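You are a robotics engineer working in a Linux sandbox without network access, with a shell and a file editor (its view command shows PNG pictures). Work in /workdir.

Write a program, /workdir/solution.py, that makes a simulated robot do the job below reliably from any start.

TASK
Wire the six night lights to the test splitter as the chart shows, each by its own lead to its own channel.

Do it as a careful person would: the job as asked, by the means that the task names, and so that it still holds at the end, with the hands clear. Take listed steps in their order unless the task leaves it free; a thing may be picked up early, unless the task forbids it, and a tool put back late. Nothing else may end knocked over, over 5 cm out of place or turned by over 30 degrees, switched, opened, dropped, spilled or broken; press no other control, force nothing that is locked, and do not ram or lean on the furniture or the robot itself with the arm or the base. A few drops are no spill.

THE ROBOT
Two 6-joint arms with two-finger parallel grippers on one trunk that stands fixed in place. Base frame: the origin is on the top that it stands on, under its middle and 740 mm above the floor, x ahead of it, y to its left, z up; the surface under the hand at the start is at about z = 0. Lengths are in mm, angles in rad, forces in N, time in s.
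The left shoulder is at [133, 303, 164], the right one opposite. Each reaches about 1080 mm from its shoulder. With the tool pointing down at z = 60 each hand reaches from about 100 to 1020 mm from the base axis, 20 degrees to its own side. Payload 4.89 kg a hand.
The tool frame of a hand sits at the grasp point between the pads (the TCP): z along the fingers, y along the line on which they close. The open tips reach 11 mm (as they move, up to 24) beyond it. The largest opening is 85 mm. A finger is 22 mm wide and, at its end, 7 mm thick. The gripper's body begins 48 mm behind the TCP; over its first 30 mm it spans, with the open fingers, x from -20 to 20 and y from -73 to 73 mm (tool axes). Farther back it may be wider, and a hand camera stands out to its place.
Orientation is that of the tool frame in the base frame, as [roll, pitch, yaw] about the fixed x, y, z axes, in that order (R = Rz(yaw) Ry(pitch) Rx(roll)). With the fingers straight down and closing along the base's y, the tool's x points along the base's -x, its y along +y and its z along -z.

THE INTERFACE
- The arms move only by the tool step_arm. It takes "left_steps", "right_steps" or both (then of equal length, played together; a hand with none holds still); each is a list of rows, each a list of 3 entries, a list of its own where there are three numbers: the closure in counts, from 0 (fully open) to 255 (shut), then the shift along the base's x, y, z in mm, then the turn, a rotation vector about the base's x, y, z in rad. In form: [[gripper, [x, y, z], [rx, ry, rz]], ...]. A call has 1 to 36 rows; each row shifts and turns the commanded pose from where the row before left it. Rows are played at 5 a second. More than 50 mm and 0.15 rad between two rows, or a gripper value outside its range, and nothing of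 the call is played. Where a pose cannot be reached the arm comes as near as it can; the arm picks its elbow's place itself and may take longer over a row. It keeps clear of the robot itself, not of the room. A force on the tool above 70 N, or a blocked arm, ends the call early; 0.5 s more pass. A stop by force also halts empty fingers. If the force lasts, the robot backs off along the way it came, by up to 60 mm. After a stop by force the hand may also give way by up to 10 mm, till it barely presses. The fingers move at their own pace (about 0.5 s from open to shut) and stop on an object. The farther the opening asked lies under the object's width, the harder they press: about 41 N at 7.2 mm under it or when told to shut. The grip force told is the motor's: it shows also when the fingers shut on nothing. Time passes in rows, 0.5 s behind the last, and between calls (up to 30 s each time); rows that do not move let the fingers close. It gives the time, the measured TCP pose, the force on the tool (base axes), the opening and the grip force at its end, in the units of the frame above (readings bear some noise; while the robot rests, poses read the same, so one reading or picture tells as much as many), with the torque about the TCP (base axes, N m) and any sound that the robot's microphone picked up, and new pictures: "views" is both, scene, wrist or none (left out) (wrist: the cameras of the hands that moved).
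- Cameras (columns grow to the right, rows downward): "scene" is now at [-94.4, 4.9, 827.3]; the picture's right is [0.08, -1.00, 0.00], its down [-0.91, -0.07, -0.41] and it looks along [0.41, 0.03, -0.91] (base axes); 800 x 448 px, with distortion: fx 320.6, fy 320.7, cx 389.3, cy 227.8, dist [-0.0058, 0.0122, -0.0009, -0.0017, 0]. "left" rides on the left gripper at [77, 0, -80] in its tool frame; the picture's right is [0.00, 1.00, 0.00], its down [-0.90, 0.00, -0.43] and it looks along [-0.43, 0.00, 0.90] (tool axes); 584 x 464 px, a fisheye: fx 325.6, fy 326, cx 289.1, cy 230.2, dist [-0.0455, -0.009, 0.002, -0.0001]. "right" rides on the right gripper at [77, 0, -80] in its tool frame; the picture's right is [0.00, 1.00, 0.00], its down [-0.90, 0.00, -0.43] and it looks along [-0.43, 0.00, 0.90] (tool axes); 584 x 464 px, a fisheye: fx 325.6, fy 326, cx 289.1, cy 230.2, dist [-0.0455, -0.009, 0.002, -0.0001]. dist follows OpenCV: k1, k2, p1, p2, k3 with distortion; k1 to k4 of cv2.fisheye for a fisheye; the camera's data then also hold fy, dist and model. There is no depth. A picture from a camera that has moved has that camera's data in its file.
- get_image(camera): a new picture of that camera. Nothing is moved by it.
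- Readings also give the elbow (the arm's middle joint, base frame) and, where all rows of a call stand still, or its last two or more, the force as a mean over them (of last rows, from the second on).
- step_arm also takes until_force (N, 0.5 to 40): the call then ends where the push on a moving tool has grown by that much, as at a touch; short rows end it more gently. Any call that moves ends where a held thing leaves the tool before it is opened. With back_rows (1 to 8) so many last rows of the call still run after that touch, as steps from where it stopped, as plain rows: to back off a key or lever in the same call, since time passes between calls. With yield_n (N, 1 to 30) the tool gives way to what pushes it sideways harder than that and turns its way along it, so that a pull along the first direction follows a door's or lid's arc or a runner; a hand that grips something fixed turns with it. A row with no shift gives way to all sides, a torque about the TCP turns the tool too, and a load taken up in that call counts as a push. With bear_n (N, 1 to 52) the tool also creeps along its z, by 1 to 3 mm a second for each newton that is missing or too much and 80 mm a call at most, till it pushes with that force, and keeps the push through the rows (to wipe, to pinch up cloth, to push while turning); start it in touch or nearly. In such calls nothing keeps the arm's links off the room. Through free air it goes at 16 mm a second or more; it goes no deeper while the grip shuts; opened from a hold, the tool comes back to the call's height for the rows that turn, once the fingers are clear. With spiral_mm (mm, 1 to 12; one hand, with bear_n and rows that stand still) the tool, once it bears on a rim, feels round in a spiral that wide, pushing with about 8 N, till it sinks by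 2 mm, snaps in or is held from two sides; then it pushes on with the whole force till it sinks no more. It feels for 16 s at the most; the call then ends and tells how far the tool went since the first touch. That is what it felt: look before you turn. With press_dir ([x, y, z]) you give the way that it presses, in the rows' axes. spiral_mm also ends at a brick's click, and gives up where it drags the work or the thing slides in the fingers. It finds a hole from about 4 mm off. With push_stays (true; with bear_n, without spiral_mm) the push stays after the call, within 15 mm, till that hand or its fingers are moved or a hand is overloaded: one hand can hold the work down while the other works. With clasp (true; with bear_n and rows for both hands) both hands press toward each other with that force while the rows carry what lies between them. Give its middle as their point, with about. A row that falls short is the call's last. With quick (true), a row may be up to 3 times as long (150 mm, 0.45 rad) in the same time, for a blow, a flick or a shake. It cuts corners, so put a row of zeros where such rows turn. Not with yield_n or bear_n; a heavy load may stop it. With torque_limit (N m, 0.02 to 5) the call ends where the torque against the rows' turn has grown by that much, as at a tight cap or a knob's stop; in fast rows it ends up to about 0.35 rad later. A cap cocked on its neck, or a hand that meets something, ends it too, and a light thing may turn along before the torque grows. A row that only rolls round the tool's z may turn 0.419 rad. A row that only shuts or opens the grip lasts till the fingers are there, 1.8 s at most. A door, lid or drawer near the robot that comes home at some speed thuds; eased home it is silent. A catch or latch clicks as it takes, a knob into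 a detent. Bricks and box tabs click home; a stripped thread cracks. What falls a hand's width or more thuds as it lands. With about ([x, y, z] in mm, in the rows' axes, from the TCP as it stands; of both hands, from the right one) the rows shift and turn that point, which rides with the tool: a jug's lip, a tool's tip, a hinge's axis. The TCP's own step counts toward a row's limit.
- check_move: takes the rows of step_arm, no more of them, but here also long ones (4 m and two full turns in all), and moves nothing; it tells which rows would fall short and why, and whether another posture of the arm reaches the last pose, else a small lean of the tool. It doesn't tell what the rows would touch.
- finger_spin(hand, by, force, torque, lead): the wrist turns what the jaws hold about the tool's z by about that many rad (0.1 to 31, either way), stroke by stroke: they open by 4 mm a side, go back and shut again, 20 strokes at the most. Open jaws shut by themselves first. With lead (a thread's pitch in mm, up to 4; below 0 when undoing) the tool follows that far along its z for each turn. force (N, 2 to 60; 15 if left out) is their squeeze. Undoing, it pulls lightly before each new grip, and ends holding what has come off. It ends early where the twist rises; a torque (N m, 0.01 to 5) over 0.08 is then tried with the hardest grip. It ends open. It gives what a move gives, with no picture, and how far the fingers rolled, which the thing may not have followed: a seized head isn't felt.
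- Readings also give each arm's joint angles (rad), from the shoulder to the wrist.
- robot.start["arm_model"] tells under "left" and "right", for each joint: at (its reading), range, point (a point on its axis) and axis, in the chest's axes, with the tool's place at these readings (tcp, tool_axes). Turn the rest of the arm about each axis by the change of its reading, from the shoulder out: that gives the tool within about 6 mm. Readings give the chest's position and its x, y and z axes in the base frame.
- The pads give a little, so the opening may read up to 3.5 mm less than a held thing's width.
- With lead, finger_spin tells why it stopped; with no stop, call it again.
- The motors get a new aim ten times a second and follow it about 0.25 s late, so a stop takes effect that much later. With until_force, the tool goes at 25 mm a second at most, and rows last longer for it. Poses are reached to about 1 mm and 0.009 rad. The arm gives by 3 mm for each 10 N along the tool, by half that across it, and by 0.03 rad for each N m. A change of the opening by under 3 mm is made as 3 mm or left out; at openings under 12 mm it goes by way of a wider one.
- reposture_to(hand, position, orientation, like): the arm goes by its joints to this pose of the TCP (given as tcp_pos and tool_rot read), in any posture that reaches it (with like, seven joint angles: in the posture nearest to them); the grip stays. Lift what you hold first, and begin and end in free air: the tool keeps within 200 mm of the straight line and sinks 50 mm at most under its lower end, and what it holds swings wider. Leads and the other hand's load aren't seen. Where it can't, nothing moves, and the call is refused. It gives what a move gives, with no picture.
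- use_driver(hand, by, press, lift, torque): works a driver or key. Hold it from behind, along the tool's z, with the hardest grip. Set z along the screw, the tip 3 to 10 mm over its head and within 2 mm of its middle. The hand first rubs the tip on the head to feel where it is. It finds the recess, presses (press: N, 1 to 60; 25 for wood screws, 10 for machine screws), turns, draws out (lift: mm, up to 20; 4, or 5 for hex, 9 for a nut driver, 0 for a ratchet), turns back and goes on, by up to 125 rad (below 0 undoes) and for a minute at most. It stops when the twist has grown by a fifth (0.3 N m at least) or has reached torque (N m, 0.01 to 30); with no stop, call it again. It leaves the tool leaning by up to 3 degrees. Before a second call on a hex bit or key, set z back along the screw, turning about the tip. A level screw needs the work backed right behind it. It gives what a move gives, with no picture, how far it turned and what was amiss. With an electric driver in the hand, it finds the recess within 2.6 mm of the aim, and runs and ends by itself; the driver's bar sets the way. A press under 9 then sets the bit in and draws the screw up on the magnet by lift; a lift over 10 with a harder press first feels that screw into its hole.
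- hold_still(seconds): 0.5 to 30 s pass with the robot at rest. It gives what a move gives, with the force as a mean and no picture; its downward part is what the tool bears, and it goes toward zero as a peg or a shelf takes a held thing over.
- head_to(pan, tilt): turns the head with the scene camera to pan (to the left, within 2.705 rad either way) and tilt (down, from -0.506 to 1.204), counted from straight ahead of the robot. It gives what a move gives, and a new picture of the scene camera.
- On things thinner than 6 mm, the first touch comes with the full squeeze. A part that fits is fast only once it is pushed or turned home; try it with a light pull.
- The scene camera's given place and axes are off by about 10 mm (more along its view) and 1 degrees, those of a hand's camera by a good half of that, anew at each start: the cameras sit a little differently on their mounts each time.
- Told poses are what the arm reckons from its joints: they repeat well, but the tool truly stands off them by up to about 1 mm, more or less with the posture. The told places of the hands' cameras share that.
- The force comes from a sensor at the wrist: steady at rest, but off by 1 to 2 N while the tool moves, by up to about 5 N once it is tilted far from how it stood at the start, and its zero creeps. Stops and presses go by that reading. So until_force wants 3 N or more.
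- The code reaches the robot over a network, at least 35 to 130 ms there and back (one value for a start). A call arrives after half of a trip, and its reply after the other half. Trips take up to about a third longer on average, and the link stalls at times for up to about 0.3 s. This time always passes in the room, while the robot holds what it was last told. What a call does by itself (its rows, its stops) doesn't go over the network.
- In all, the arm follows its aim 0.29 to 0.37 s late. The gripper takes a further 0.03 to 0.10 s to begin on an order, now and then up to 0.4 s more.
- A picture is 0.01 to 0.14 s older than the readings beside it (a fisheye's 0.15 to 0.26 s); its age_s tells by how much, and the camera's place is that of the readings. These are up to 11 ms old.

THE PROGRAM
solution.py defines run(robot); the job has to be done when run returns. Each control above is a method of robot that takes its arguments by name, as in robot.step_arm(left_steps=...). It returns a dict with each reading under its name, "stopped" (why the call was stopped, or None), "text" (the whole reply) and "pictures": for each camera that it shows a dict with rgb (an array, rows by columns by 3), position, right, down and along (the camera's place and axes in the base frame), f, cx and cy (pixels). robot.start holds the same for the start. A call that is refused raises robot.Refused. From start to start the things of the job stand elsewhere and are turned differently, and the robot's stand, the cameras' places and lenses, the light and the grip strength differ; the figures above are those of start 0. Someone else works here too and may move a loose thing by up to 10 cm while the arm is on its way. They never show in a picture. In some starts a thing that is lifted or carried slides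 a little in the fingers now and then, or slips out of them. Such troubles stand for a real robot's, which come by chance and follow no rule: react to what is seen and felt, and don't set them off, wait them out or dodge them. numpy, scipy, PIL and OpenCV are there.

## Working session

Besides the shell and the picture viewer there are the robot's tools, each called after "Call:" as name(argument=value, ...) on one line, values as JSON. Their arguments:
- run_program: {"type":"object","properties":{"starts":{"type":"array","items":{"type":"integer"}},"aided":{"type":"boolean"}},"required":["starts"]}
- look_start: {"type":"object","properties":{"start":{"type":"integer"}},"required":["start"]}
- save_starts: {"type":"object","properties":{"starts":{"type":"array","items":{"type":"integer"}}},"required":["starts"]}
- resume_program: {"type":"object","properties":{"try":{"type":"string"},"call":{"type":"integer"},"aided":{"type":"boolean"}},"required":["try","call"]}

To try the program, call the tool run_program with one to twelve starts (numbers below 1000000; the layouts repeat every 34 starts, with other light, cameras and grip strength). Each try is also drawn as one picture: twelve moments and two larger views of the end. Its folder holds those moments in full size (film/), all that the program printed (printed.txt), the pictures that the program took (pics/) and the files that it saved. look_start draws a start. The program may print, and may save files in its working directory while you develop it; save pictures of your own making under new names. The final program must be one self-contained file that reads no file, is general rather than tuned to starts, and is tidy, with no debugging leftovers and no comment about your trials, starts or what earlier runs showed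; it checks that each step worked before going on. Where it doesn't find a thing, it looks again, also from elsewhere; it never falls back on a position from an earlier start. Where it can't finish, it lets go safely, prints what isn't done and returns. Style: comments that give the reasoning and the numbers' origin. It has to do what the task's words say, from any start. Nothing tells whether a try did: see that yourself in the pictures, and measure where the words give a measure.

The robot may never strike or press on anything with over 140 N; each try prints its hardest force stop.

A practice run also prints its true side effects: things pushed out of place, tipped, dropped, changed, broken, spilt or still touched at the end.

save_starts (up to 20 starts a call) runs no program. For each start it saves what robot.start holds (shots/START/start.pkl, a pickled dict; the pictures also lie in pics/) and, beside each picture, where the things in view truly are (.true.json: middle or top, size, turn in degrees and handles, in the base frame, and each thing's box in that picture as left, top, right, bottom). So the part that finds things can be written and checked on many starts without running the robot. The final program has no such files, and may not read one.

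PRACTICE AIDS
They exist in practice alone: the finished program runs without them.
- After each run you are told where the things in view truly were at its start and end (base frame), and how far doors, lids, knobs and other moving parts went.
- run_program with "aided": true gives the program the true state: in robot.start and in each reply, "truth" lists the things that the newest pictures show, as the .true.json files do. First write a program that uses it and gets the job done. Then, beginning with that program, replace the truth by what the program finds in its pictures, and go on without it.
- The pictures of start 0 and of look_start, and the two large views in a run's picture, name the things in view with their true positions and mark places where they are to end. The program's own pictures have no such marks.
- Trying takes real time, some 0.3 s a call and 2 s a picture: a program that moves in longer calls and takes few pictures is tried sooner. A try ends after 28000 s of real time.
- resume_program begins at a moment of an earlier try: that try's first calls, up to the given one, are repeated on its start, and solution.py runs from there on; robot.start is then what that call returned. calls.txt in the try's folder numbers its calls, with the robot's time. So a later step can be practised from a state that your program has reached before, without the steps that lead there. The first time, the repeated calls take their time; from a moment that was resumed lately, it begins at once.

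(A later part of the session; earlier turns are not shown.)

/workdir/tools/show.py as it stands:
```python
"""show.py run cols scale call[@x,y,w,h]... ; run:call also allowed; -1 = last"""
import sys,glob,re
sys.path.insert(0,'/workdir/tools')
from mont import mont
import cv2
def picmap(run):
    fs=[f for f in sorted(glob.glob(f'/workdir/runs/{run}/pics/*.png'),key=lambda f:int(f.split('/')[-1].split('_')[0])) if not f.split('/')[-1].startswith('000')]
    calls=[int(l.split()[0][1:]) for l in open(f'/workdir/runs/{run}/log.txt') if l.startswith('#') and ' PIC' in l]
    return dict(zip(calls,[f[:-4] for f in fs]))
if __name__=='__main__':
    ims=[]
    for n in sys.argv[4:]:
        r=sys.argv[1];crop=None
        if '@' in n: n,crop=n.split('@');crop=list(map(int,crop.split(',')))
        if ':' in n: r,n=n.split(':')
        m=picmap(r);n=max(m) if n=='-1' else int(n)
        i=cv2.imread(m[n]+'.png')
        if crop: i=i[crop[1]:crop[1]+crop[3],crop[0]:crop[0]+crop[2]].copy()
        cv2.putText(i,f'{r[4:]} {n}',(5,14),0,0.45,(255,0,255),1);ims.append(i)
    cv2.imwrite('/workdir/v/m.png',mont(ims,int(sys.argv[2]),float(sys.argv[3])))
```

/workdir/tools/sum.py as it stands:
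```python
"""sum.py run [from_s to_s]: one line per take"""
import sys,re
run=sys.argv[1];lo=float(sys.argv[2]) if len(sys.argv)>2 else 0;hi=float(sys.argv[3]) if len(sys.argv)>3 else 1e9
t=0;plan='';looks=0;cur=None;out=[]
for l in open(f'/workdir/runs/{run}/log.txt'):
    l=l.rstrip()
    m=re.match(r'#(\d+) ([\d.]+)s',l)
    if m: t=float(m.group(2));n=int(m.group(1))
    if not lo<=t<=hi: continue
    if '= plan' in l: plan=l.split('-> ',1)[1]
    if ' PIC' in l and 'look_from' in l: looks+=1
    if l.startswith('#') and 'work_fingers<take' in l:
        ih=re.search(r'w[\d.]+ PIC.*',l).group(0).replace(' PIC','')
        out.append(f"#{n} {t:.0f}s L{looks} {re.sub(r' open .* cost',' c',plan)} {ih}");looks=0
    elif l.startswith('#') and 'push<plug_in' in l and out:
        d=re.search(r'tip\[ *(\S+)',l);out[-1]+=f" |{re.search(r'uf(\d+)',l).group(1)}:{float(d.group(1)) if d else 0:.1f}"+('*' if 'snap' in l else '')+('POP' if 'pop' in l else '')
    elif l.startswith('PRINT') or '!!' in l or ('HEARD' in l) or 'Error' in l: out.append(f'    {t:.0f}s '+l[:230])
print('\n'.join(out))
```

```bash
cd /workdir && cp -r src old/v16 && cp solution.py old/solution_016.py && for s in 14 3; do echo "== $s"; python3 tools/sum.py 016_start$s | cut -c1-200; done
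```

```text
== 14
#16 36s L3 <right green cord-flat ->None at [315.  270.9  22.7] yaw 78 tilt 0 c 34.8 land [ 161. -230.] tc4.3> w6.8
#34 103s L2 <right green flat ->3 at [244.1  53.3  25.5] yaw 18 tilt 0 c 1.0 land [ 102. -196.] tc7.7> w16.8 |12:1.4 |19:1.5 |40:1.6
#51 161s L1 <right green flat ->3 at [244.1  53.3  25.5] yaw 18 tilt 0 c 1.0 land [ 102. -196.] tc7.7> w0.0
#64 181s L2 <right black round ->6 at [318.9 184.1  25.5] yaw 120 tilt 0 c 12.0 land [173. 141.] tc5.3> w12.1 inhand[-1.8 -0.3 18.9] tilt90 |12:5.5 |19:9.6*
#84 238s L2 <right black flat ->1 at [126.6 195.8  25.5] yaw -107 tilt 0 c 0.0> w17.2 inhand[-2.9 -0.2 18.5] tilt90 |12:2.4 |19:8.1*
#107 282s L3 <right blue round ->8 at [ 320.5 -139.5   25.5] yaw 89 tilt 0 c 12.0 land [55. 70.] tc4.2> w12.1 inhand[-2.5 -0.2 19.2] tilt90 |12:3.9 |19:5.3 |27:9.2*
#126 348s L2 <right blue round ->8 at [378.9 232.3  52.5] yaw -0 tilt 0 c 14.0 land [ 39. 218.] tc7.0> w12.1 inhand[-1.8 -0.2 18.8] tilt90
    351s #127 351.1s move<pull_out r [359.3 232.5  52. ] F[ 0.   1.1 -0.3] w12.1 HEARD pop |12:3.5 |19:5.8 |27:8.9*
#148 417s L2 <right blue flat ->0 at [ 46.4 212.1  25.5] yaw 151 tilt 0 c 0.0> w16.8 inhand[-2.3  0.1 19.2] tilt90 |12:2.4 |19:4.9 |27:4.9 |40:9.1*
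#165 459s L1 <right blue flat ->0 at [ 46.4 212.1  25.5] yaw 151 tilt 0 c 0.0> w17.2 inhand[-2.9  0.3 19.8] tilt89
    462s #166 461.6s move<_devstep r [339.2 157.7  52.4] F[0.4 0.4 0.3] w17.2 HEARD pop
    465s PRINT yanked 0
#177 477s L3 <right blue flat ->0 at [ 46.4 212.1  25.5] yaw 151 tilt 0 c 0.0> w0.0
#184 486s L1 <right blue flat ->0 at [ 46.4 212.1  25.5] yaw 151 tilt 0 c 0.0> w6.8
#192 499s L1 <right blue flat ->0 at [ 46.4 212.1  25.5] yaw 151 tilt 0 c 0.0> w6.8
#200 512s L1 <right blue flat ->0 at [ 46.4 212.1  25.5] yaw 151 tilt 0 c 0.0> w6.8
#214 532s L2 <right blue flat ->0 at [348.8 166.   26.9] yaw -25 tilt 12 c 1.0> w17.2 inhand[-2.5 -0.2 21.5] tilt85 |12:-0.5 |19:3.7 |27:4.3 |40:9.0*
#237 568s L2 <right green flat ->3 at [364.4  39.2  25.5] yaw 9 tilt 0 c 4.7 land [  43. -129.] tc9.6> w16.8 |12:1.7 |19:1.8 |27:1.9 |12:1.9 |19:2.1 |27:2.1 |40:2.5
#262 643s L1 <right green flat ->3 at [364.4  39.2  25.5] yaw 9 tilt 0 c 4.7 land [  43. -129.] tc9.6> w0.0
#275 664s L2 <right green round ->11 at [ 71.3 -84.6  25.5] yaw -130 tilt 0 c 12.0 land [202. 102.] tc8.1> w12.1 |12:4.5 |19:5.3 |27:10.0*
#297 729s L2 <right green flat ->3 at [227.7  17.3  25.5] yaw 86 tilt 0 c 0.0> w17.2 |12:2.5 |19:2.5 |27:2.5 |40:3.0
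#314 764s L1 <right green flat ->3 at [227.7  17.3  25.5] yaw 86 tilt 0 c 0.0> w0.0
#325 779s L2 <right green round ->11 at [ 378.9 -257.8   52.5] yaw 0 tilt 0 c 14.0 land [74. 28.] tc11.0> w12.1
    780s #326 780.5s move<pull_out r [ 358.3 -257.7   52. ] F[-0.5  0.6  1.4] w12.1 HEARD pop |12:0.5 |19:4.8 |27:9.5*
#347 848s L2 <right green flat ->3 at [122.9   3.3  25.5] yaw 106 tilt 0 c 0.0> w16.8 |12:2.8 |19:2.9 |27:3.0 |40:3.3
#364 887s L1 <right green flat ->3 at [122.9   3.3  25.5] yaw 106 tilt 0 c 0.0> w0.0
#377 903s L2 <right green flat ->3 at [362.1   8.3  27.1] yaw 39 tilt 24 c 2.8> w16.8 |12:0.1 |19:0.1 |12:-0.1 |19:-0.1 |12:0.5 |19:0.7 |40:3.1
#403 948s L1 <right green flat ->3 at [362.1   8.3  27.1] yaw 39 tilt 24 c 2.8> w0.0
#414 962s L2 <right green round ->11 at [ 378.8 -257.7   52.5] yaw -0 tilt 0 c 14.0 land [249.  50.] tc11.8> w12.1
    964s #415 964.3s move<pull_out r [ 359.2 -258.5   52.1] F[0.6 0.3 0.7] w11.6 HEARD pop |12:3.7 |19:5.0 |27:9.3*
#436 1028s L2 <right green flat ->3 at [239.4  26.   25.5] yaw 67 tilt 0 c 0.0> w16.8 |12:2.6 |19:2.7 |27:2.7 |12:2.6 |19:2.7 |27:2.9 |12:3.1 |19:3.2 |27:4.7 |40:5.4
#467 1086s L1 <right green flat ->3 at [239.4  26.   25.5] yaw 67 tilt 0 c 0.0> w0.0
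#480 1102s L2 <right green flat ->3 at [361.8   8.7  27.1] yaw 38 tilt 24 c 2.5> w17.2 |12:-0.2 |19:-0.1 |12:0.0 |19:0.1 |12:0.4 |19:0.7 |40:3.3
#506 1147s L1 <right green flat ->3 at [361.8   8.7  27.1] yaw 38 tilt 24 c 2.5> w0.0
#517 1161s L2 <right green round ->11 at [ 378.9 -257.7   52.5] yaw -0 tilt 0 c 14.0 land [ 55. -95.] tc13.3> w12.1
    1163s #518 1163.1s move<pull_out r [ 359.5 -257.1   52.1] F[0.1 0.6 0.3] w11.6 HEARD pop |12:4.0 |19:5.2 |27:9.5*
#539 1228s L2 <right green flat ->3 at [  88.6 -105.3   25.5] yaw 94 tilt 0 c 0.0> w16.8 |12:2.4 |19:2.4 |27:2.6 |40:2.9
#556 1269s L1 <right green flat ->3 at [  88.6 -105.3   25.5] yaw 94 tilt 0 c 0.0> w0.0
#569 1288s L3 <right green round ->11 at [ 378.7 -257.7   52.5] yaw -0 tilt 0 c 14.0 land [202. 102.] tc17.5> w11.6
    1290s #570 1290.1s move<pull_out r [ 358.9 -258.2   52.6] F[0.7 0.4 0.6] w11.6 HEARD pop |12:3.4 |19:4.9 |27:9.0*
#591 1359s L2 <right green flat ->3 at [223.4  44.   25.5] yaw 75 tilt 0 c 0.0> w17.2 |12:2.3 |19:2.4 |27:2.6 |40:2.7
#608 1394s L1 <right green flat ->3 at [223.4  44.   25.5] yaw 75 tilt 0 c 0.0> w0.0
    1404s PRINT CAP
== 3
#18 36s L3 <right black round ->None at [360.6  94.2  25.5] yaw 76 tilt 0 c 13.0 land [ 126. -112.] tc6.5> w12.2 inhand[-0.9  0.3 19.4] tilt90
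    69s #20 69.3s move<_devstep r [ 57.3  14.4 242.6] F[ 0.3 -0.1  0.6] w12.2 !!REACH rm can: row 12 (row 12: the arm would meet the robot's body; short by 13.0 mm and 0.0 rad)
#37 96s L2 <right green flat ->3 at [355.4 381.4  25.5] yaw 103 tilt 0 c 0.0 land [ 155. -110.] tc3.1> w16.7 |8:1.7 |8:1.7 |8:1.7 |8:1.7
#55 158s L1 <right green flat ->3 at [355.4 381.4  25.5] yaw 103 tilt 0 c 0.0 land [ 155. -110.] tc3.1> w0.0
#68 176s L2 <right yellow flat ->4 at [244.9 -57.1  25.5] yaw 86 tilt 0 c 0.0 land [ 291. -187.] tc2.6> w16.7 inhand[-2.6  0.4 19.3] tilt90 |8:-1.0 |8:0.9 |8:1.1
#85 227s L1 <right yellow flat ->4 at [244.9 -57.1  25.5] yaw 86 tilt 0 c 0.0 land [ 291. -187.] tc2.6> w0.0
#98 245s L2 <right white flat ->5 at [290.7 202.   25.5] yaw 87 tilt 0 c 0.0 land [ 225. -186.] tc2.4> w16.7 inhand[-0.1  0.7 20.1] tilt90 |8:2.0 |8:4.7 |8:4.6 |8:4.4
#116 306s L1 <right white flat ->5 at [290.7 202.   25.5] yaw 87 tilt 0 c 0.0 land [ 225. -186.] tc2.4> w0.0
#141 336s L5 <right blue round ->None at [399.6 -52.8  26.9] yaw 112 tilt -12 c 14.0 land [ 42. 116.] tc10.5> w12.2 inhand[-1.6  1.  20.9] tilt90
#159 397s L2 <right blue round ->8 at [301.2 431.9  25.5] yaw 10 tilt 0 c 12.0 land [106.  12.] tc5.9> w11.8 inhand[-2.7 -0.5 19.4] tilt91 |12:4.7 |19:7.8*
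#179 464s L2 <right blue flat ->0 at [135.4  43.5  25.5] yaw -127 tilt 0 c 0.0> w17.1 inhand[-5.3  0.1 19.4] tilt90 |12:2.6 |19:6.6*
#198 507s L2 <right black round ->None at [195.4 128.8  25.5] yaw 55 tilt 0 c 13.0 land [  38. -159.] tc7.9> w11.8 inhand[-2.2 -0.4 19.2] tilt90
#231 603s L3 <left black round ->6 at [302.2 149.   25.5] yaw 35 tilt 0 c 12.0 land [106. 198.] tc11.2> w12.2 inhand[-1.4  0.2 19.8] tilt90 |12:4.9 |19:8.1*
#256 674s L2 <right black flat ->None at [161.3 279.3  26.9] yaw -119 tilt -12 c 11.0> w17.1 inhand[-4.7  0.5 20.8] tilt90
    706s PRINT Trying again: a finger came down on something.
#284 720s L4 <right green flat ->3 at [410.9 105.9  25.5] yaw 11 tilt 0 c 2.5 land [98. 53.] tc7.9> w16.7 |12:0.2 |19:3.7 |27:4.3 |40:6.7
#302 780s L1 <right green flat ->3 at [410.9 105.9  25.5] yaw 11 tilt 0 c 2.5 land [98. 53.] tc7.9> w7.6
    783s #303 783.4s feel<push<press_home r [406.9 115.1  50.8] F[-1.4  0.1  0.3] w7.6 uf40 STOP HEARD snap
#316 803s L2 <right green round ->11 at [93.4 77.  25.5] yaw -141 tilt 0 c 0.0> w11.8 |12:4.6 |19:8.6*
#335 849s L2 <right yellow round ->9 at [ 278.8 -164.2   25.5] yaw -74 tilt 0 c 12.0 land [157. 206.] tc3.0> w12.2 inhand[-2.6 -1.5 19.8] tilt90 |12:4.1 |19:5.3 |27:9.0*
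#356 918s L2 <right yellow flat ->4 at [158.2 188.8  25.5] yaw 108 tilt 0 c 0.0> w16.7 inhand[-1.7  0.3 18.8] tilt82 |12:0.5 |19:3.3 |27:3.4 |40:6.5
#373 957s L1 <right yellow flat ->4 at [158.2 188.8  25.5] yaw 108 tilt 0 c 0.0> w7.6
    961s #374 960.6s feel<push<press_home r [406.7  84.5  50.2] F[-0.7 -0.3 -0.6] w7.6 uf40 STOP HEARD snap
#387 978s L2 <right white cord-round ->None at [ 191.5 -116.5   22.7] yaw 264 tilt 0 c 40.8 land [228. 125.] tc2.8> w2.7
#405 1034s L2 <right white flat ->5 at [239.1  99.8  25.5] yaw 74 tilt 0 c 0.0 land [  94. -141.] tc4.2> w17.1 inhand[-0.7 -0.1 18.3] tilt85 |12:2.8 |19:3.8 |27:5.6 |40:10.1*
#429 1102s L2 <right white round ->10 at [ 107.4 -103.    25.5] yaw -110 tilt 0 c 0.0> w11.8 inhand[-4.9 -0.6 19.6] tilt90 |12:3.6 |19:6.7 |27:8.3*
#467 1147s L2 <right red round ->7 at [226.5 374.   25.5] yaw 99 tilt 0 c 12.0> w12.2 inhand[-2.6  0.2 19.6] tilt90 |12:4.1 |19:6.0 |27:8.9*
#489 1186s L2 <right red flat ->2 at [188.4 371.8  26.9] yaw 123 tilt 12 c 1.0> w16.7 inhand[-2.7  0.4 22.1] tilt90 |12:-0.3 |19:8.5*
#508 1227s L2 <right black flat ->1 at [267.  410.   25.5] yaw 129 tilt 0 c 1.1> w19.4 inhand[-0.9  0.4 17.9] tilt90
    1239s PRINT Trying again: the fingers are 19.4 mm apart, not square on the black lead.
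#524 1250s L2 <right black flat ->1 at [303.2 395.3  25.5] yaw 49 tilt 0 c 2.0> w17.9 inhand[ 0.1 -0.4 21. ] tilt89
    1262s PRINT Trying again: the fingers are 17.9 mm apart, not square on the black lead.
#540 1273s L2 <right black flat ->1 at [289.7 321.2  25.5] yaw 31 tilt 0 c 2.4> w17.5 inhand[-2.  -0.4 21.2] tilt89 |12:0.1 |19:0.2 |40:4.6
#556 1306s L1 <right black flat ->1 at [289.7 321.2  25.5] yaw 31 tilt 0 c 2.4> w7.6
    1310s #557 1309.5s feel<push<press_home r [406.9 177.6  52.1] F[-2.3 -0.4 -0.5] w7.6 uf40 STOP HEARD snap
    1330s PRINT All six lights are wired.
```

```bash
cd /workdir && for s in 38 43 64; do echo "== $s"; python3 tools/sum.py 016_start$s | cut -c1-190; done
```

```text
== 38
    32s #10 32.2s move<park<give_way_to<look_from<scan r [174.4 331.1 332.6] F[0.  0.3 0.1] w85.2 !!REACH rm can: row 2 (row 2: the arm would meet the other arm; short by 14.0 mm and 0.035 r
#28 85s L6 <left black round ->6 at [319.4 509.3  25.5] yaw 109 tilt 0 c 12.0 land [244. 588.] tc6.9> w12.0 inhand[-4.6  0.  19.3] tilt90 |12:4.5 |19:5.6 |27:9.5*
#51 148s L3 <left green flat ->3 at [310.4 730.1  25.5] yaw 110 tilt 0 c 0.0 land [133. 132.] tc9.8> w16.8 |12:3.0 |19:4.6 |27:8.4*
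#72 229s L2 <left black flat ->1 at [191.7 654.9  25.5] yaw -74 tilt 0 c 0.0> w17.2 inhand[-3.3 -0.6 19.5] tilt90 |12:4.1 |19:7.7*
#91 269s L2 <left blue flat ->0 at [331.  296.2  26.9] yaw 87 tilt 12 c 1.0 land [243. 788.] tc2.4> w16.8 inhand[-5.6 -0.1 23.4] tilt90 |12:-0.7 |19:4.3 |27:8.3*
#110 339s L2 <left green flat ->3 at [377.2 464.1  52.5] yaw -0 tilt 0 c 14.0 land [185. 126.] tc17.3> w16.8
    341s #111 340.7s move<pull_out l [357.9 464.1  52.4] F[ 0.9 -0.4  0.3] w16.8 HEARD pop |12:3.8 |19:4.8 |27:9.0*
#132 408s L2 <left green round ->11 at [180.3 173.   25.5] yaw -96 tilt 0 c 0.0> w12.0 |12:9.1*
#150 444s L2 <left blue round ->8 at [209.6 771.   25.5] yaw 76 tilt 0 c 0.0> w12.0 inhand[-3.  -0.2 20.3] tilt90 |12:6.0 |19:10.2*
#174 494s L3 <right yellow flat ->4 at [166.9 288.   26.9] yaw 126 tilt 12 c 1.0 land [247. 125.] tc2.8> w16.8 inhand[-2.7 -0.  22. ] tilt90 |12:2.9 |19:5.3 |27:5.3 |40:10.1*
#198 561s L2 <right yellow round ->9 at [230.5 151.5  25.5] yaw -82 tilt 0 c 0.0> w11.5 inhand[-3.5 -0.6 20. ] tilt90 |12:4.8 |19:9.0*
    642s #250 641.5s move<park<give_way_to<find_way<plan r [220.5 356.3 293.8] F[-0.9  0.9 -0.3] w85.2 !!REACH rm can: row 5 (row 5: the arm would meet the other arm; short by 42.0 mm and 0.
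    673s #271 672.8s move<park<give_way_to<find_way<plan r [221.3 358.8 285.2] F[-0.8  0.2 -0.4] w85.2 !!REACH rm can: row 4 (row 4: the arm would meet the other arm; short by 4.0 mm and 0.0
    678s PRINT Trying again: no hold on the white lead was confirmed.
    705s #298 705.4s move<park<give_way_to<find_way<plan r [220.9 360.3 276.3] F[-1.3  0.2 -0.5] w85.2 !!REACH rm can: row 4 (row 4: the arm would meet the other arm; short by 15.0 mm and 0.
    738s #322 737.9s move<park<give_way_to<find_way<plan r [221.4 356.2 286.7] F[-0.6  0.7 -0.2] w85.2 !!REACH rm can: row 4 (row 4: the arm would meet the other arm; short by 4.0 mm and 0.0
    754s #332 753.9s move<park<give_way_to<find_way<plan r [221.1 357.5 280.7] F[-0.9  1.1  0. ] w85.2 !!REACH rm can: row 4 (row 4: the arm would meet the other arm; short by 10.0 mm and 0.
    770s #343 770.3s move<park<give_way_to<find_way<plan r [221.1 356.  287.8] F[-1.1  0.3 -0.5] w85.2 !!REACH rm can: row 5 (row 5: the arm would meet the other arm; short by 46.0 mm and 0.
    776s PRINT Trying again: no hold on the white lead was confirmed.
    837s #390 837.1s move<park<give_way_to<find_way<plan r [221.7 355.  294.4] F[-1.3  0.7 -0.7] w85.2 !!REACH rm can: row 5 (row 5: the arm would meet the other arm; short by 42.0 mm and 0.
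    853s #400 853.2s move<park<give_way_to<find_way<plan r [220.3 360.9 279. ] F[-0.9  0.7 -0.5] w85.2 !!REACH rm can: row 4 (row 4: the arm would meet the other arm; short by 12.0 mm and 0.
#416 874s L18 <right white cord-round ->None at [230.8 400.4  22.7] yaw 112 tilt 0 c 35.5> w2.8
#439 915s L3 <left red round ->7 at [ 94.1 720.1  25.5] yaw 84 tilt 0 c 12.7 land [100. 828.] tc6.8> w12.0 inhand[-3.2 -0.1 19.9] tilt90 |12:10.5*
#458 968s L2 <left red flat ->2 at [102.6 826.   25.5] yaw 111 tilt 0 c 0.0> w16.8 inhand[-4.3  0.1 19.8] tilt90 |12:3.3 |19:4.7 |27:8.5*
#484 1029s L2 <right white cord-round ->None at [228.  374.5  22.7] yaw 104 tilt 0 c 34.9> w2.0
#503 1057s L2 <right white round ->10 at [254.5 325.6  25.5] yaw 13 tilt 0 c 12.0 land [ 20. 149.] tc4.5> w11.5 inhand[-4.  -0.5 14.7] tilt66 |12:1.3 |19:1.6 |27:4.2 |40:4.5
#521 1116s L1 <right white round ->10 at [254.5 325.6  25.5] yaw 13 tilt 0 c 12.0 land [ 20. 149.] tc4.5> w0.0
#534 1135s L2 <right white flat ->5 at [101.3 219.1  25.5] yaw 169 tilt 0 c 0.0 land [243. 171.] tc1.9> w19.2 inhand[-1.   0.5 17.6] tilt90
    1149s PRINT Trying again: the fingers are 19.2 mm apart, not square on the white lead.
#550 1162s L2 <right white flat ->5 at [197.8 263.7  25.5] yaw 52 tilt 0 c 0.0 land [101. 142.] tc6.2> w20.0 inhand[-0.7 -0.3 15.6] tilt90
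    1175s PRINT Trying again: the fingers are 20.0 mm apart, not square on the white lead.
#566 1188s L2 <right white flat ->5 at [159.5 219.7  25.5] yaw 97 tilt 0 c 0.2 land [243. 171.] tc1.9> w19.5 inhand[-0.2  0.6 15.8] tilt90
    1202s PRINT Trying again: the fingers are 19.5 mm apart, not square on the white lead.
#582 1214s L2 <right white round ->10 at [264.9 183.6  25.5] yaw 2 tilt 0 c 12.0 land [101. 131.] tc7.4> w11.2 inhand[-113.6   41.3   14.1] tilt67
    1226s PRINT Trying again: the fingers are 11.2 mm apart, not square on the white lead.
#598 1238s L2 <right white round ->10 at [222.7 229.7  25.5] yaw -0 tilt 0 c 12.0 land [101. 131.] tc7.4> w10.8 inhand[-143.5   -2.5   16.3] tilt72
    1249s PRINT Trying again: the fingers are 10.8 mm apart, not square on the white lead.
#614 1262s L2 <right white flat ->5 at [196.3 188.2  25.5] yaw 61 tilt 0 c 0.0 land [243. 171.] tc1.9> w19.2 inhand[ 0.1  0.3 15.4] tilt90
    1274s PRINT Trying again: the fingers are 19.2 mm apart, not square on the white lead.
#630 1287s L2 <right white flat ->5 at [248.3 231.   25.5] yaw -2 tilt 0 c 1.2 land [242. 131.] tc2.2> w18.5 inhand[ 2.7 -0.  15.8] tilt90
    1298s PRINT Trying again: the fingers are 18.5 mm apart, not square on the white lead.
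#646 1310s L2 <right white flat ->5 at [238.9 178.8  25.5] yaw 34 tilt 0 c 0.8 land [175. 162.] tc2.6> w20.0 inhand[-5.1 -0.7 16.2] tilt90
    1321s PRINT Trying again: the fingers are 20.0 mm apart, not square on the white lead.
#662 1332s L2 <right white flat ->5 at [221.7 231.5  25.5] yaw 1 tilt 0 c 4.0 land [171. 125.] tc3.9> w19.2 inhand[-7.3  0.2 15.6] tilt90
    1344s PRINT Trying again: the fingers are 19.2 mm apart, not square on the white lead.
#678 1357s L2 <right white flat ->5 at [155.1 205.8  25.5] yaw 30 tilt 0 c 2.5 land [243. 171.] tc1.9> w19.5 inhand[ 0.4 -0.4 15.7] tilt90
    1369s PRINT Trying again: the fingers are 19.5 mm apart, not square on the white lead.
#694 1381s L2 <right white flat ->5 at [221.8 236.4  25.5] yaw -22 tilt 0 c 10.8 land [242. 131.] tc2.2> w11.2 inhand[-6.7  0.4 16.9] tilt91
    1392s PRINT Trying again: the fingers are 11.2 mm apart, not square on the white lead.
    1401s PRINT CAP
== 43
#17 45s L3 <left black flat ->1 at [357.1 369.   25.5] yaw 61 tilt 0 c 0.0 land [298. 686.] tc3.0> w16.8 inhand[-5.3  0.4 18.9] tilt90 |12:1.1 |19:3.3 |27:7.5*
#38 112s L2 <left green flat ->3 at [354.1 589.1  25.5] yaw 67 tilt 0 c 0.0 land [163.   2.] tc8.2> w17.2 |12:2.9 |19:4.1 |27:8.3*
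#59 190s L2 <left black round ->6 at [301.4 580.3  25.5] yaw 64 tilt 0 c 0.0> w12.0 inhand[-2.9  0.3 19.2] tilt90 |12:3.9 |19:6.7 |27:9.4*
#83 231s L3 <left blue flat ->0 at [341.  107.1  25.5] yaw 85 tilt 0 c 0.0 land [155. 117.] tc9.1> w16.8 inhand[-5.9 -0.4 19.4] tilt90 |12:-2.8 |19:2.7 |27:6.1*
#104 291s L2 <left blue round ->8 at [155.9 172.4  25.5] yaw -117 tilt 0 c 0.0> w12.0 inhand[-0.3 -0.5 19. ] tilt90 |12:4.5 |19:5.8 |27:10.3*
#124 341s L2 <left green round ->11 at [191.7  52.8  25.5] yaw -113 tilt 0 c 0.0> w12.0 |12:6.1 |19:10.6*
#147 383s L3 <left yellow flat ->4 at [255.4  89.1  25.5] yaw 83 tilt 0 c 0.0 land [292.  12.] tc2.5> w17.2 inhand[-5.5 -0.7 19.5] tilt90 |12:1.4 |19:4.8 |27:6.6*
#168 439s L2 <left yellow round ->9 at [282.3  48.   25.5] yaw -82 tilt 0 c 0.0> w11.6 inhand[-0.2  0.7 20.3] tilt90 |12:7.0 |19:10.7*
#187 478s L2 <left white cord-round ->None at [261.5 650.8  22.7] yaw 136 tilt 0 c 33.1 land [202. 275.] tc4.1> w2.0
    527s PRINT Trying again: the left arm was stopped: stopped in row 9 (left hand): the force on the tool changed by as much as was asked; the commanded pose now lies on the row's line, as 
#209 555s L3 <left white cord-flat ->None at [350.6 588.4  24.1] yaw 329 tilt -12 c 39.2 land [182. 300.] tc6.4> w1.6
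    594s PRINT Trying again: the left arm was stopped: stopped in row 9 (left hand): the force on the tool changed by as much as was asked; the commanded pose now lies on the row's line, as 
#227 607s L2 <left white round ->10 at [295.9 560.5  25.5] yaw -72 tilt 0 c 12.0 land [188. 243.] tc3.7> w12.0 inhand[-0.8 -0.5 19.2] tilt90
    662s PRINT Trying again: the left arm was stopped: stopped in row 23 (left hand): the force on the tool changed by as much as was asked; the commanded pose now lies on the row's line, as
#244 678s L2 <left red flat ->None at [184.  641.8  26.9] yaw 109 tilt -12 c 11.0 land [ 63. 188.] tc9.0> w16.8 inhand[-4.6  0.9 20.8] tilt90
#262 746s L2 <left red flat ->2 at [304.1  17.4  25.5] yaw 10 tilt 0 c 0.0 land [299. 653.] tc2.1> w17.2 inhand[-1.8  1.1 17.9] tilt99 |12:2.2 |19:2.3 |27:2.3 |12:2.2 |19:2.2 |27:2.2 |12:2.3
#303 859s L1 <left red flat ->2 at [304.1  17.4  25.5] yaw 10 tilt 0 c 0.0 land [299. 653.] tc2.1> w16.8
#321 897s L2 <left red flat ->2 at [312.5 594.1  25.5] yaw 39 tilt 0 c 0.0 land [237. 683.] tc5.7> w16.8 inhand[-3.   0.9 19.6] tilt87 |12:-0.0 |19:4.9 |27:8.8*
#342 952s L2 <left red round ->7 at [238.5 632.3  25.5] yaw 101 tilt 0 c 0.0> w12.0 inhand[-3.9  1.  19.9] tilt90 |12:3.5 |19:8.1*
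#361 988s L2 <left white round ->10 at [285.3 143.1  25.5] yaw 149 tilt 0 c 12.0 land [188. 243.] tc3.8> w12.0 inhand[-2.4 -0.6 14.5] tilt66
    1020s PRINT Trying again: the left arm was stopped: stopped in row 11 (left hand): the force on the tool changed by as much as was asked; the commanded pose now lies on the row's line, a
    1022s #369 1022.5s move<look_from<scan<survey l [343.1 126.6 280.4] F[-0.8 -0.1 -0.5] w84.8 HEARD thud PIC
#378 1034s L2 <left white round ->10 at [235.8 156.2  25.5] yaw 116 tilt 0 c 12.0 land [188. 243.] tc3.6> w12.0 inhand[-4. -1. 19.] tilt90
    1069s PRINT Trying again: the left arm was stopped: stopped in row 12 (left hand): the force on the tool changed by as much as was asked; the commanded pose now lies on the row's line, a
#395 1080s L2 <left white round ->10 at [301.7  78.6  25.5] yaw 19 tilt 0 c 12.0 land [298. 393.] tc2.8> w11.6 inhand[-2.9  0.7 19.7] tilt90
    1111s PRINT Trying again: the left arm was stopped: stopped in row 10 (left hand): the force on the tool changed by as much as was asked; the commanded pose now lies on the row's line, a
#416 1134s L3 <left white round ->10 at [305.4  72.5  25.5] yaw 17 tilt 0 c 14.5 land [293. 356.] tc3.2> w11.6 inhand[-2.4  0.8 20.9] tilt90
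    1164s PRINT Trying again: the left arm was stopped: stopped in row 10 (left hand): the force on the tool changed by as much as was asked; the commanded pose now lies on the row's line, a
#437 1188s L3 <left white round ->10 at [334.7  71.4  25.5] yaw 23 tilt 0 c 12.0 land [293. 356.] tc3.2> w11.6 inhand[-2.1  0.8 20.1] tilt90
    1202s #438 1201.5s move<carry l [336.1  76.9 342.3] F[ 0.2  5.1 -2.4] w11.6 uf18 STOP HEARD pop
    1219s PRINT Trying again: the left arm was stopped: stopped in row 11 (left hand): the force on the tool changed by as much as was asked; the commanded pose now lies on the row's line, a
#454 1233s L4 <left white round ->10 at [334.7  71.4  25.5] yaw 23 tilt 0 c 12.0 land [293. 356.] tc3.2> w0.0
#465 1248s L2 <left black round ->6 at [428.7 667.3  52.5] yaw -0 tilt 0 c 14.0 land [309. 328.] tc3.2> w11.6 inhand[-1.4  0.4 19.4] tilt89
    1250s #466 1250.0s move<pull_out l [408.9 667.1  52. ] F[-0.4  0.3  0.3] w11.6 HEARD pop |12:5.4 |19:7.3 |27:10.7*
#488 1327s L2 <right black flat ->1 at [280.4 396.6  25.5] yaw -81 tilt 0 c 0.0> w10.8 inhand[-2.   1.  15.2] tilt101
    1336s PRINT Trying again: the fingers are 10.8 mm apart, not square on the black lead.
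#510 1359s L4 <right black flat ->1 at [282.1 395.4  25.5] yaw -82 tilt 0 c 2.5> w10.8 inhand[ 0.4  0.3 13.5] tilt105
    1368s PRINT Trying again: the fingers are 10.8 mm apart, not square on the black lead.
#526 1383s L2 <right black flat ->1 at [283.1 395.4  25.5] yaw -82 tilt 0 c 10.0> w10.8 inhand[ 0.7  0.5 13.1] tilt106
    1391s PRINT Trying again: the fingers are 10.8 mm apart, not square on the black lead.
    1400s PRINT CAP
== 64
#18 47s L3 <left black flat ->1 at [323.8 120.   25.5] yaw 93 tilt 0 c 0.0 land [149. 279.] tc9.8> w16.8 inhand[-2.9 -0.6 19.6] tilt90 |12:3.0 |19:7.4*
#46 108s L2 <left green flat ->3 at [334.6 374.3  25.5] yaw 51 tilt 0 c 0.0 land [ 154. -111.] tc10.5> w17.2 |12:3.6 |19:4.7 |27:8.1 |40:9.7*
#81 217s L3 <right black round ->None at [142.2 272.5  25.5] yaw 134 tilt 0 c 10.0> w11.5 inhand[-3.4  0.3 19.3] tilt90
#99 259s L2 <left black round ->6 at [329.1 256.4  25.5] yaw 30 tilt 0 c 0.0> w11.5 inhand[-2.3 -0.6 18.4] tilt86 |12:0.7 |19:5.7 |27:10.0*
#119 303s L2 <left blue flat ->0 at [341.  -54.8  25.5] yaw 92 tilt 0 c 0.0 land [292. 440.] tc3.2> w16.8 inhand[-2.5 -0.4 18.8] tilt90 |12:3.3 |19:6.9*
#140 384s L2 <right blue round ->8 at [248.3 421.4  25.5] yaw 78 tilt 0 c 0.0> w11.5 inhand[-3.8 -0.4 19.2] tilt90 |12:4.6 |19:8.7*
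#159 424s L2 <right green round ->11 at [154.3  95.7  25.5] yaw 153 tilt 0 c 0.0> w12.0 |12:5.2 |19:6.3 |27:9.7*
#179 475s L2 <right red flat ->2 at [ 348.2 -159.9   25.5] yaw -150 tilt 0 c 0.0 land [ 87. 160.] tc4.6> w11.5 inhand[62.3 68.5 18.7] tilt90
    493s PRINT Trying again: the fingers are 11.5 mm apart, not square on the red lead.
#196 511s L2 <right red flat ->2 at [ 341.5 -159.6   25.5] yaw -120 tilt 0 c 2.9 land [ 87. 160.] tc4.6> w11.5 inhand[29.  91.4 19.2] tilt90
    529s PRINT Trying again: the fingers are 11.5 mm apart, not square on the red lead.
    580s PRINT Trying again: no hold on the red lead was confirmed.
#239 598s L8 <left yellow flat ->4 at [223.5 -73.3  25.5] yaw 97 tilt 0 c 0.0 land [ 297. -224.] tc2.8> w16.8 inhand[-2.1  0.3 18.9] tilt90 |12:2.7 |19:5.5 |27:9.1*
#262 661s L2 <left yellow round ->9 at [ 285.5 -201.5   25.5] yaw -74 tilt 0 c 0.0> w12.0 inhand[-3.1 -0.2 19.8] tilt90 |12:5.6 |19:10.2*
#281 700s L2 <left white flat ->5 at [208.1  91.   25.5] yaw 87 tilt 0 c 0.0 land [ 291. -218.] tc2.2> w16.8 inhand[ 0.6 -0.3 20.4] tilt90 |12:7.1 |19:8.7 |27:12.4*
#302 768s L2 <left white round ->10 at [ 281.1 -187.9   25.5] yaw -117 tilt 0 c 0.0> w11.5 inhand[-3.3  0.5 19.6] tilt90 |12:8.3 |19:10.0*
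#321 806s L2 <left red cord-round ->None at [ 357.2 -101.9   22.7] yaw 228 tilt 0 c 36.1 land [226. -64.] tc3.3> w1.6
    824s PRINT Trying again: the left arm was stopped: stopped in row 5 (left hand): the force on the tool changed by as much as was asked; the commanded pose now lies on the row's line, as 
#339 843s L2 <left red round ->7 at [ 317.  -120.3   25.5] yaw 146 tilt 0 c 12.8 land [224. 136.] tc2.4> w11.5 inhand[-7.9  0.6 12.1] tilt60
    871s #340 870.7s move<carry l [275.4  89.2 480. ] F[ 0.3 -0.5 -1. ] w11.5 uf18 HEARD pop |12:2.0 |19:2.6 |27:4.4 |12:4.6 |19:4.9 |27:6.5 |12:12.3 |19:12.2 |27:12.5 |12:7.0 |19:7.3 |27:9.
    1036s PRINT Trying again: the red round plug didn't go in.
#431 1052s L4 <left red round ->7 at [ 317.  -120.3   25.5] yaw 146 tilt 0 c 12.8 land [224. 136.] tc2.4> w0.0
#446 1070s L3 <left green round ->11 at [ 427.3 -206.8   52.5] yaw 0 tilt 0 c 14.0 land [164. 107.] tc6.0> w12.0
    1072s #447 1071.8s move<pull_out l [ 407.3 -207.5   52.7] F[ 0.4  0.1 -0.3] w11.5 HEARD pop |12:5.2 |19:9.3*
#466 1135s L2 <left green round ->11 at [ 427.3 -206.7   52.5] yaw 0 tilt 0 c 14.0 land [92. 42.] tc8.0> w11.5
    1137s #467 1136.7s move<pull_out l [ 407.3 -206.4   52. ] F[ 0.5 -0.5 -0.8] w11.5 HEARD pop |12:3.2 |19:7.5*
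#487 1202s L2 <left green flat ->3 at [186.4 -16.8  25.5] yaw 105 tilt 0 c 0.0> w16.8 |12:4.4 |19:9.2*
#506 1241s L2 <left red flat ->2 at [265.   83.   25.5] yaw -57 tilt 0 c 0.0 land [297. 455.] tc2.4> w17.2 inhand[-4.5  0.5 20.1] tilt90 |12:4.3 |19:8.5*
#527 1317s L2 <right red round ->7 at [248.7 379.4  25.5] yaw 107 tilt 0 c 0.0> w11.5 inhand[-2.5  0.3 17.8] tilt99 |12:1.9 |19:1.9 |27:1.8 |12:1.8 |19:1.8 |27:1.7 |12:1.8 |19:1.8 |27:1.8 |1
    1400s PRINT All six lights are wired.
```

```bash
cd /workdir && sed -n '/^#34 /,/^#52 /p' runs/016_start14/log.txt | cut -c1-200; grep "find_socket" runs/016_start14/log.txt | cut -c1-100 | head -20; grep -n PIC runs/016_start14/log.txt | head -14 | cut -c1-110
```

```text
#34 103.4s work_fingers<take r [244.3  53.5  26.3] F[0.5 1.1 0.3] w16.8 PIC
#35 133.1s move<carry r [ 143.7 -196.7  479.2] F[ 0.   1.7 -0.3] w16.8 uf9
#36 137.8s move<_devstep r [350.5  58.4  80.9] F[-0.1  0.9  0.1] w16.8
#37 138.9s move<carry<sight_socket<plug_in r [351.3  64.3  79.5] F[ 0.2  0.9 -0.2] w16.8 uf9 tip[-12.23  -0.13  26.23] rot[-0.2 -0.2 -0.1]
#38 141.2s feel<sight_socket<plug_in r [351.1  64.7  53.6] F[-0.1  1.2 -0.3] w16.8 uf8 tip[-12.49   0.42   0.24] rot[ 0.2 -0.  -0.1] PIC
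   = find_socket 3 [0.16 0.48] 0.9 Rail(394.77,79.81,-0.00059)
#39 142.6s feel<plug_in r [358.8  64.3  53.2] F[-0.1  1.5  0. ] w16.8 uf6 tip[-4.95 -0.46 -0.16] rot[ 0.2 -0.  -0.1]
#40 144.9s feel<push<push<plug_in r [365.5  64.3  53.4] F[-2.3  0.4  0.3] w16.8 uf12 STOP tip[ 1.42 -0.61 -0.46] rot[-0.5  0.9  0.1]
#41 147.0s feel<push<push<plug_in r [365.7  64.3  53.6] F[-1.1  1.  -0.6] w16.8 uf19 STOP tip[ 1.48 -0.4  -0.47] rot[0.1 1.3 0.1]
#42 148.8s feel<is_in_mouth<plug_in r [365.2  65.7  53.4] F[-0.4  0.9 -0.7] w16.8 uf4 STOP tip[ 1.21  0.93 -0.33] rot[-0.1  0.7  0.1]
#43 149.8s move<is_in_mouth<plug_in r [365.4  64.6  53.6] F[-1.9  1.5  0.3] w16.8 tip[ 1.18 -0.06 -0.47] rot[0.2 1.3 0.1]
#44 152.6s feel<push<push<plug_in r [366.6  64.6  54.5] F[-0.9  0.9  0.1] w16.8 uf40 STOP tip[ 1.64 -0.19 -0.6 ] rot[-0.5  3.3  0.3]
#45 154.0s work_fingers<let_go<plug_in r [366.5  64.5  54.3] F[0.  0.9 0.2] w22.8 tip[ 1.54 -0.29 -0.8 ] rot[-0.5  3.3  0.3]
#46 155.2s move<rise<let_go<plug_in r [366.6  64.7 109.8] F[ 0.4  1.7 -0.4] w22.8
#48 156.6s move<look_from<press_home r [352.7  65.  110.8] F[0.8 1.3 0. ] w84.8 PIC
#49 158.1s move<take<press_home r [353.1  64.2  78.1] F[0. 1. 0.] w21.9
#50 160.0s feel<take<press_home r [352.8  64.8  52.2] F[ 0.4  0.8 -0.3] w21.9 uf6
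#51 161.4s work_fingers<take<press_home r [352.9  64.8  52.2] F[ 0.1  0.6 -0.3] w0.0 PIC
#52 162.8s work_fingers<press_home<_devstep r [352.8  64.8  52.2] F[-0.1  0.7 -0.4] w21.9
   = find_socket 3 [0.16 0.48] 0.9 Rail(394.77,79.81,-0.00059)
   = find_socket 6 [-0.12  0.19] 0.8 Rail(394.91,80.23,-0.00030)
   = find_socket 1 [-0.12 -0.11] 0.8 Rail(394.91,80.31,0.00004)
   = find_socket 8 [0.34 0.19] 0.74 Rail(394.85,80.27,-0.00008)
   = find_socket 8 [0.01 0.3 ] 0.79 Rail(394.90,80.33,-0.00009)
   = find_socket 0 [ 0.01 -0.14] 0.77 Rail(394.87,80.34,-0.00008)
   = find_socket 0 [ 0.35 -0.22] 0.82 Rail(394.87,80.30,-0.00007)
   = find_socket 3 [-0.41 -0.03] 0.89 Rail(394.92,80.29,0.00002)
   = find_socket 11 [ 0.34 -0.17] 0.83 Rail(394.78,80.27,-0.00051)
   = find_socket 3 [-0.22 -0.03] 0.8 Rail(394.89,80.23,0.00002)
   = find_socket 11 [-0.18  0.03] 0.87 Rail(394.89,80.21,0.00002)
   = find_socket 3 [-0.35 -0.28] 0.82 Rail(394.82,80.24,-0.00032)
   = find_socket 3 [0.41 0.09] 0.81 Rail(394.81,80.22,-0.00032)
   = find_socket 11 [0.05 0.38] 0.81 Rail(394.88,80.28,-0.00027)
   = find_socket 3 [-0.37 -0.26] 0.86 Rail(394.91,80.35,-0.00010)
   = find_socket 3 [ 1.07 -0.17] 0.81 Rail(394.85,80.30,-0.00015)
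   = find_socket 11 [-0.22 -0.05] 0.83 Rail(394.91,80.30,-0.00010)
   = find_socket 3 [ 0.1  -0.03] 0.83 Rail(394.86,80.23,-0.00037)
   = find_socket 11 [-0.07 -0.07] 0.84 Rail(394.85,80.25,-0.00038)
   = find_socket 3 [ 0.11 -0.02] 0.86 Rail(394.84,80.23,-0.00040)
3:#3 11.6s get_bearings<_devstep r [ 449.6 -645.   380.6] F[ 0.   0.8 -0.4] w85.2 PIC
6:#5 18.2s move<look_from<get_bearings<_devstep r [315.6  91.6 115.4] F[ 0.4  0.6 -0.8] w85.2 PIC
9:#7 21.8s move<look_from<scan<survey r [294.6  10.  279.4] F[0.5 1.4 1.2] w85.2 PIC
18:#11 29.6s move<look_from<scan<close_in r [319.6 294.8 110.5] F[0.3 0.8 0.3] w85.2 PIC
23:#16 36.2s work_fingers<take r [315.3 271.1  24.2] F[0.5 1.4 2.9] w6.8 PIC
31:#25 90.7s move<look_from<scan<survey r [ 294.4 -120.1  279.9] F[ 0.4  1.7 -0.7] w85.2 PIC
40:#29 97.4s move<look_from<scan<close_in r [248.9  55.6 110.3] F[0.3 0.4 1.1] w85.2 PIC
45:#34 103.4s work_fingers<take r [244.3  53.5  26.3] F[0.5 1.1 0.3] w16.8 PIC
49:#38 141.2s feel<sight_socket<plug_in r [351.1  64.7  53.6] F[-0.1  1.2 -0.3] w16.8 uf8 tip[-12.49   0.42   
59:#48 156.6s move<look_from<press_home r [352.7  65.  110.8] F[0.8 1.3 0. ] w84.8 PIC
62:#51 161.4s work_fingers<take<press_home r [352.9  64.8  52.2] F[ 0.1  0.6 -0.3] w0.0 PIC
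66:#55 166.4s move<look_from<scan<survey r [ 294.7 -119.6  280.1] F[0.  1.9 0.9] w85.2 PIC
75:#59 174.9s move<look_from<scan<close_in r [318.9 183.5 109.8] F[ 0.1  0.4 -0.2] w85.2 PIC
80:#64 181.0s work_fingers<take r [318.7 184.2  24.9] F[-0.6  0.3 -0.6] w12.1 PIC inhand[-1.8 -0.3 18.9] tilt9
```

```bash
cd /workdir && cat tools/mont.py | head -20; python3 tools/show.py 016_start14 3 0.8 7 11 16 29 34 38
```

```text
import sys,cv2,numpy as np
def mont(ims,cols,scale=1.0):
    ims=[cv2.imread(i) if isinstance(i,str) else i for i in ims]
    if scale!=1: ims=[cv2.resize(i,None,fx=scale,fy=scale,interpolation=cv2.INTER_AREA if scale<1 else cv2.INTER_CUBIC) for i in ims]
    h=max(i.shape[0] for i in ims);w=max(i.shape[1] for i in ims)
    rows=(len(ims)+cols-1)//cols
    o=np.zeros((h*rows,w*cols,3),np.uint8)
    for k,i in enumerate(ims):
        r,c=divmod(k,cols);o[r*h:r*h+i.shape[0],c*w:c*w+i.shape[1]]=i
    return o
if __name__=='__main__':
    cv2.imwrite(sys.argv[1],mont(sys.argv[4:],int(sys.argv[2]),float(sys.argv[3])))
```

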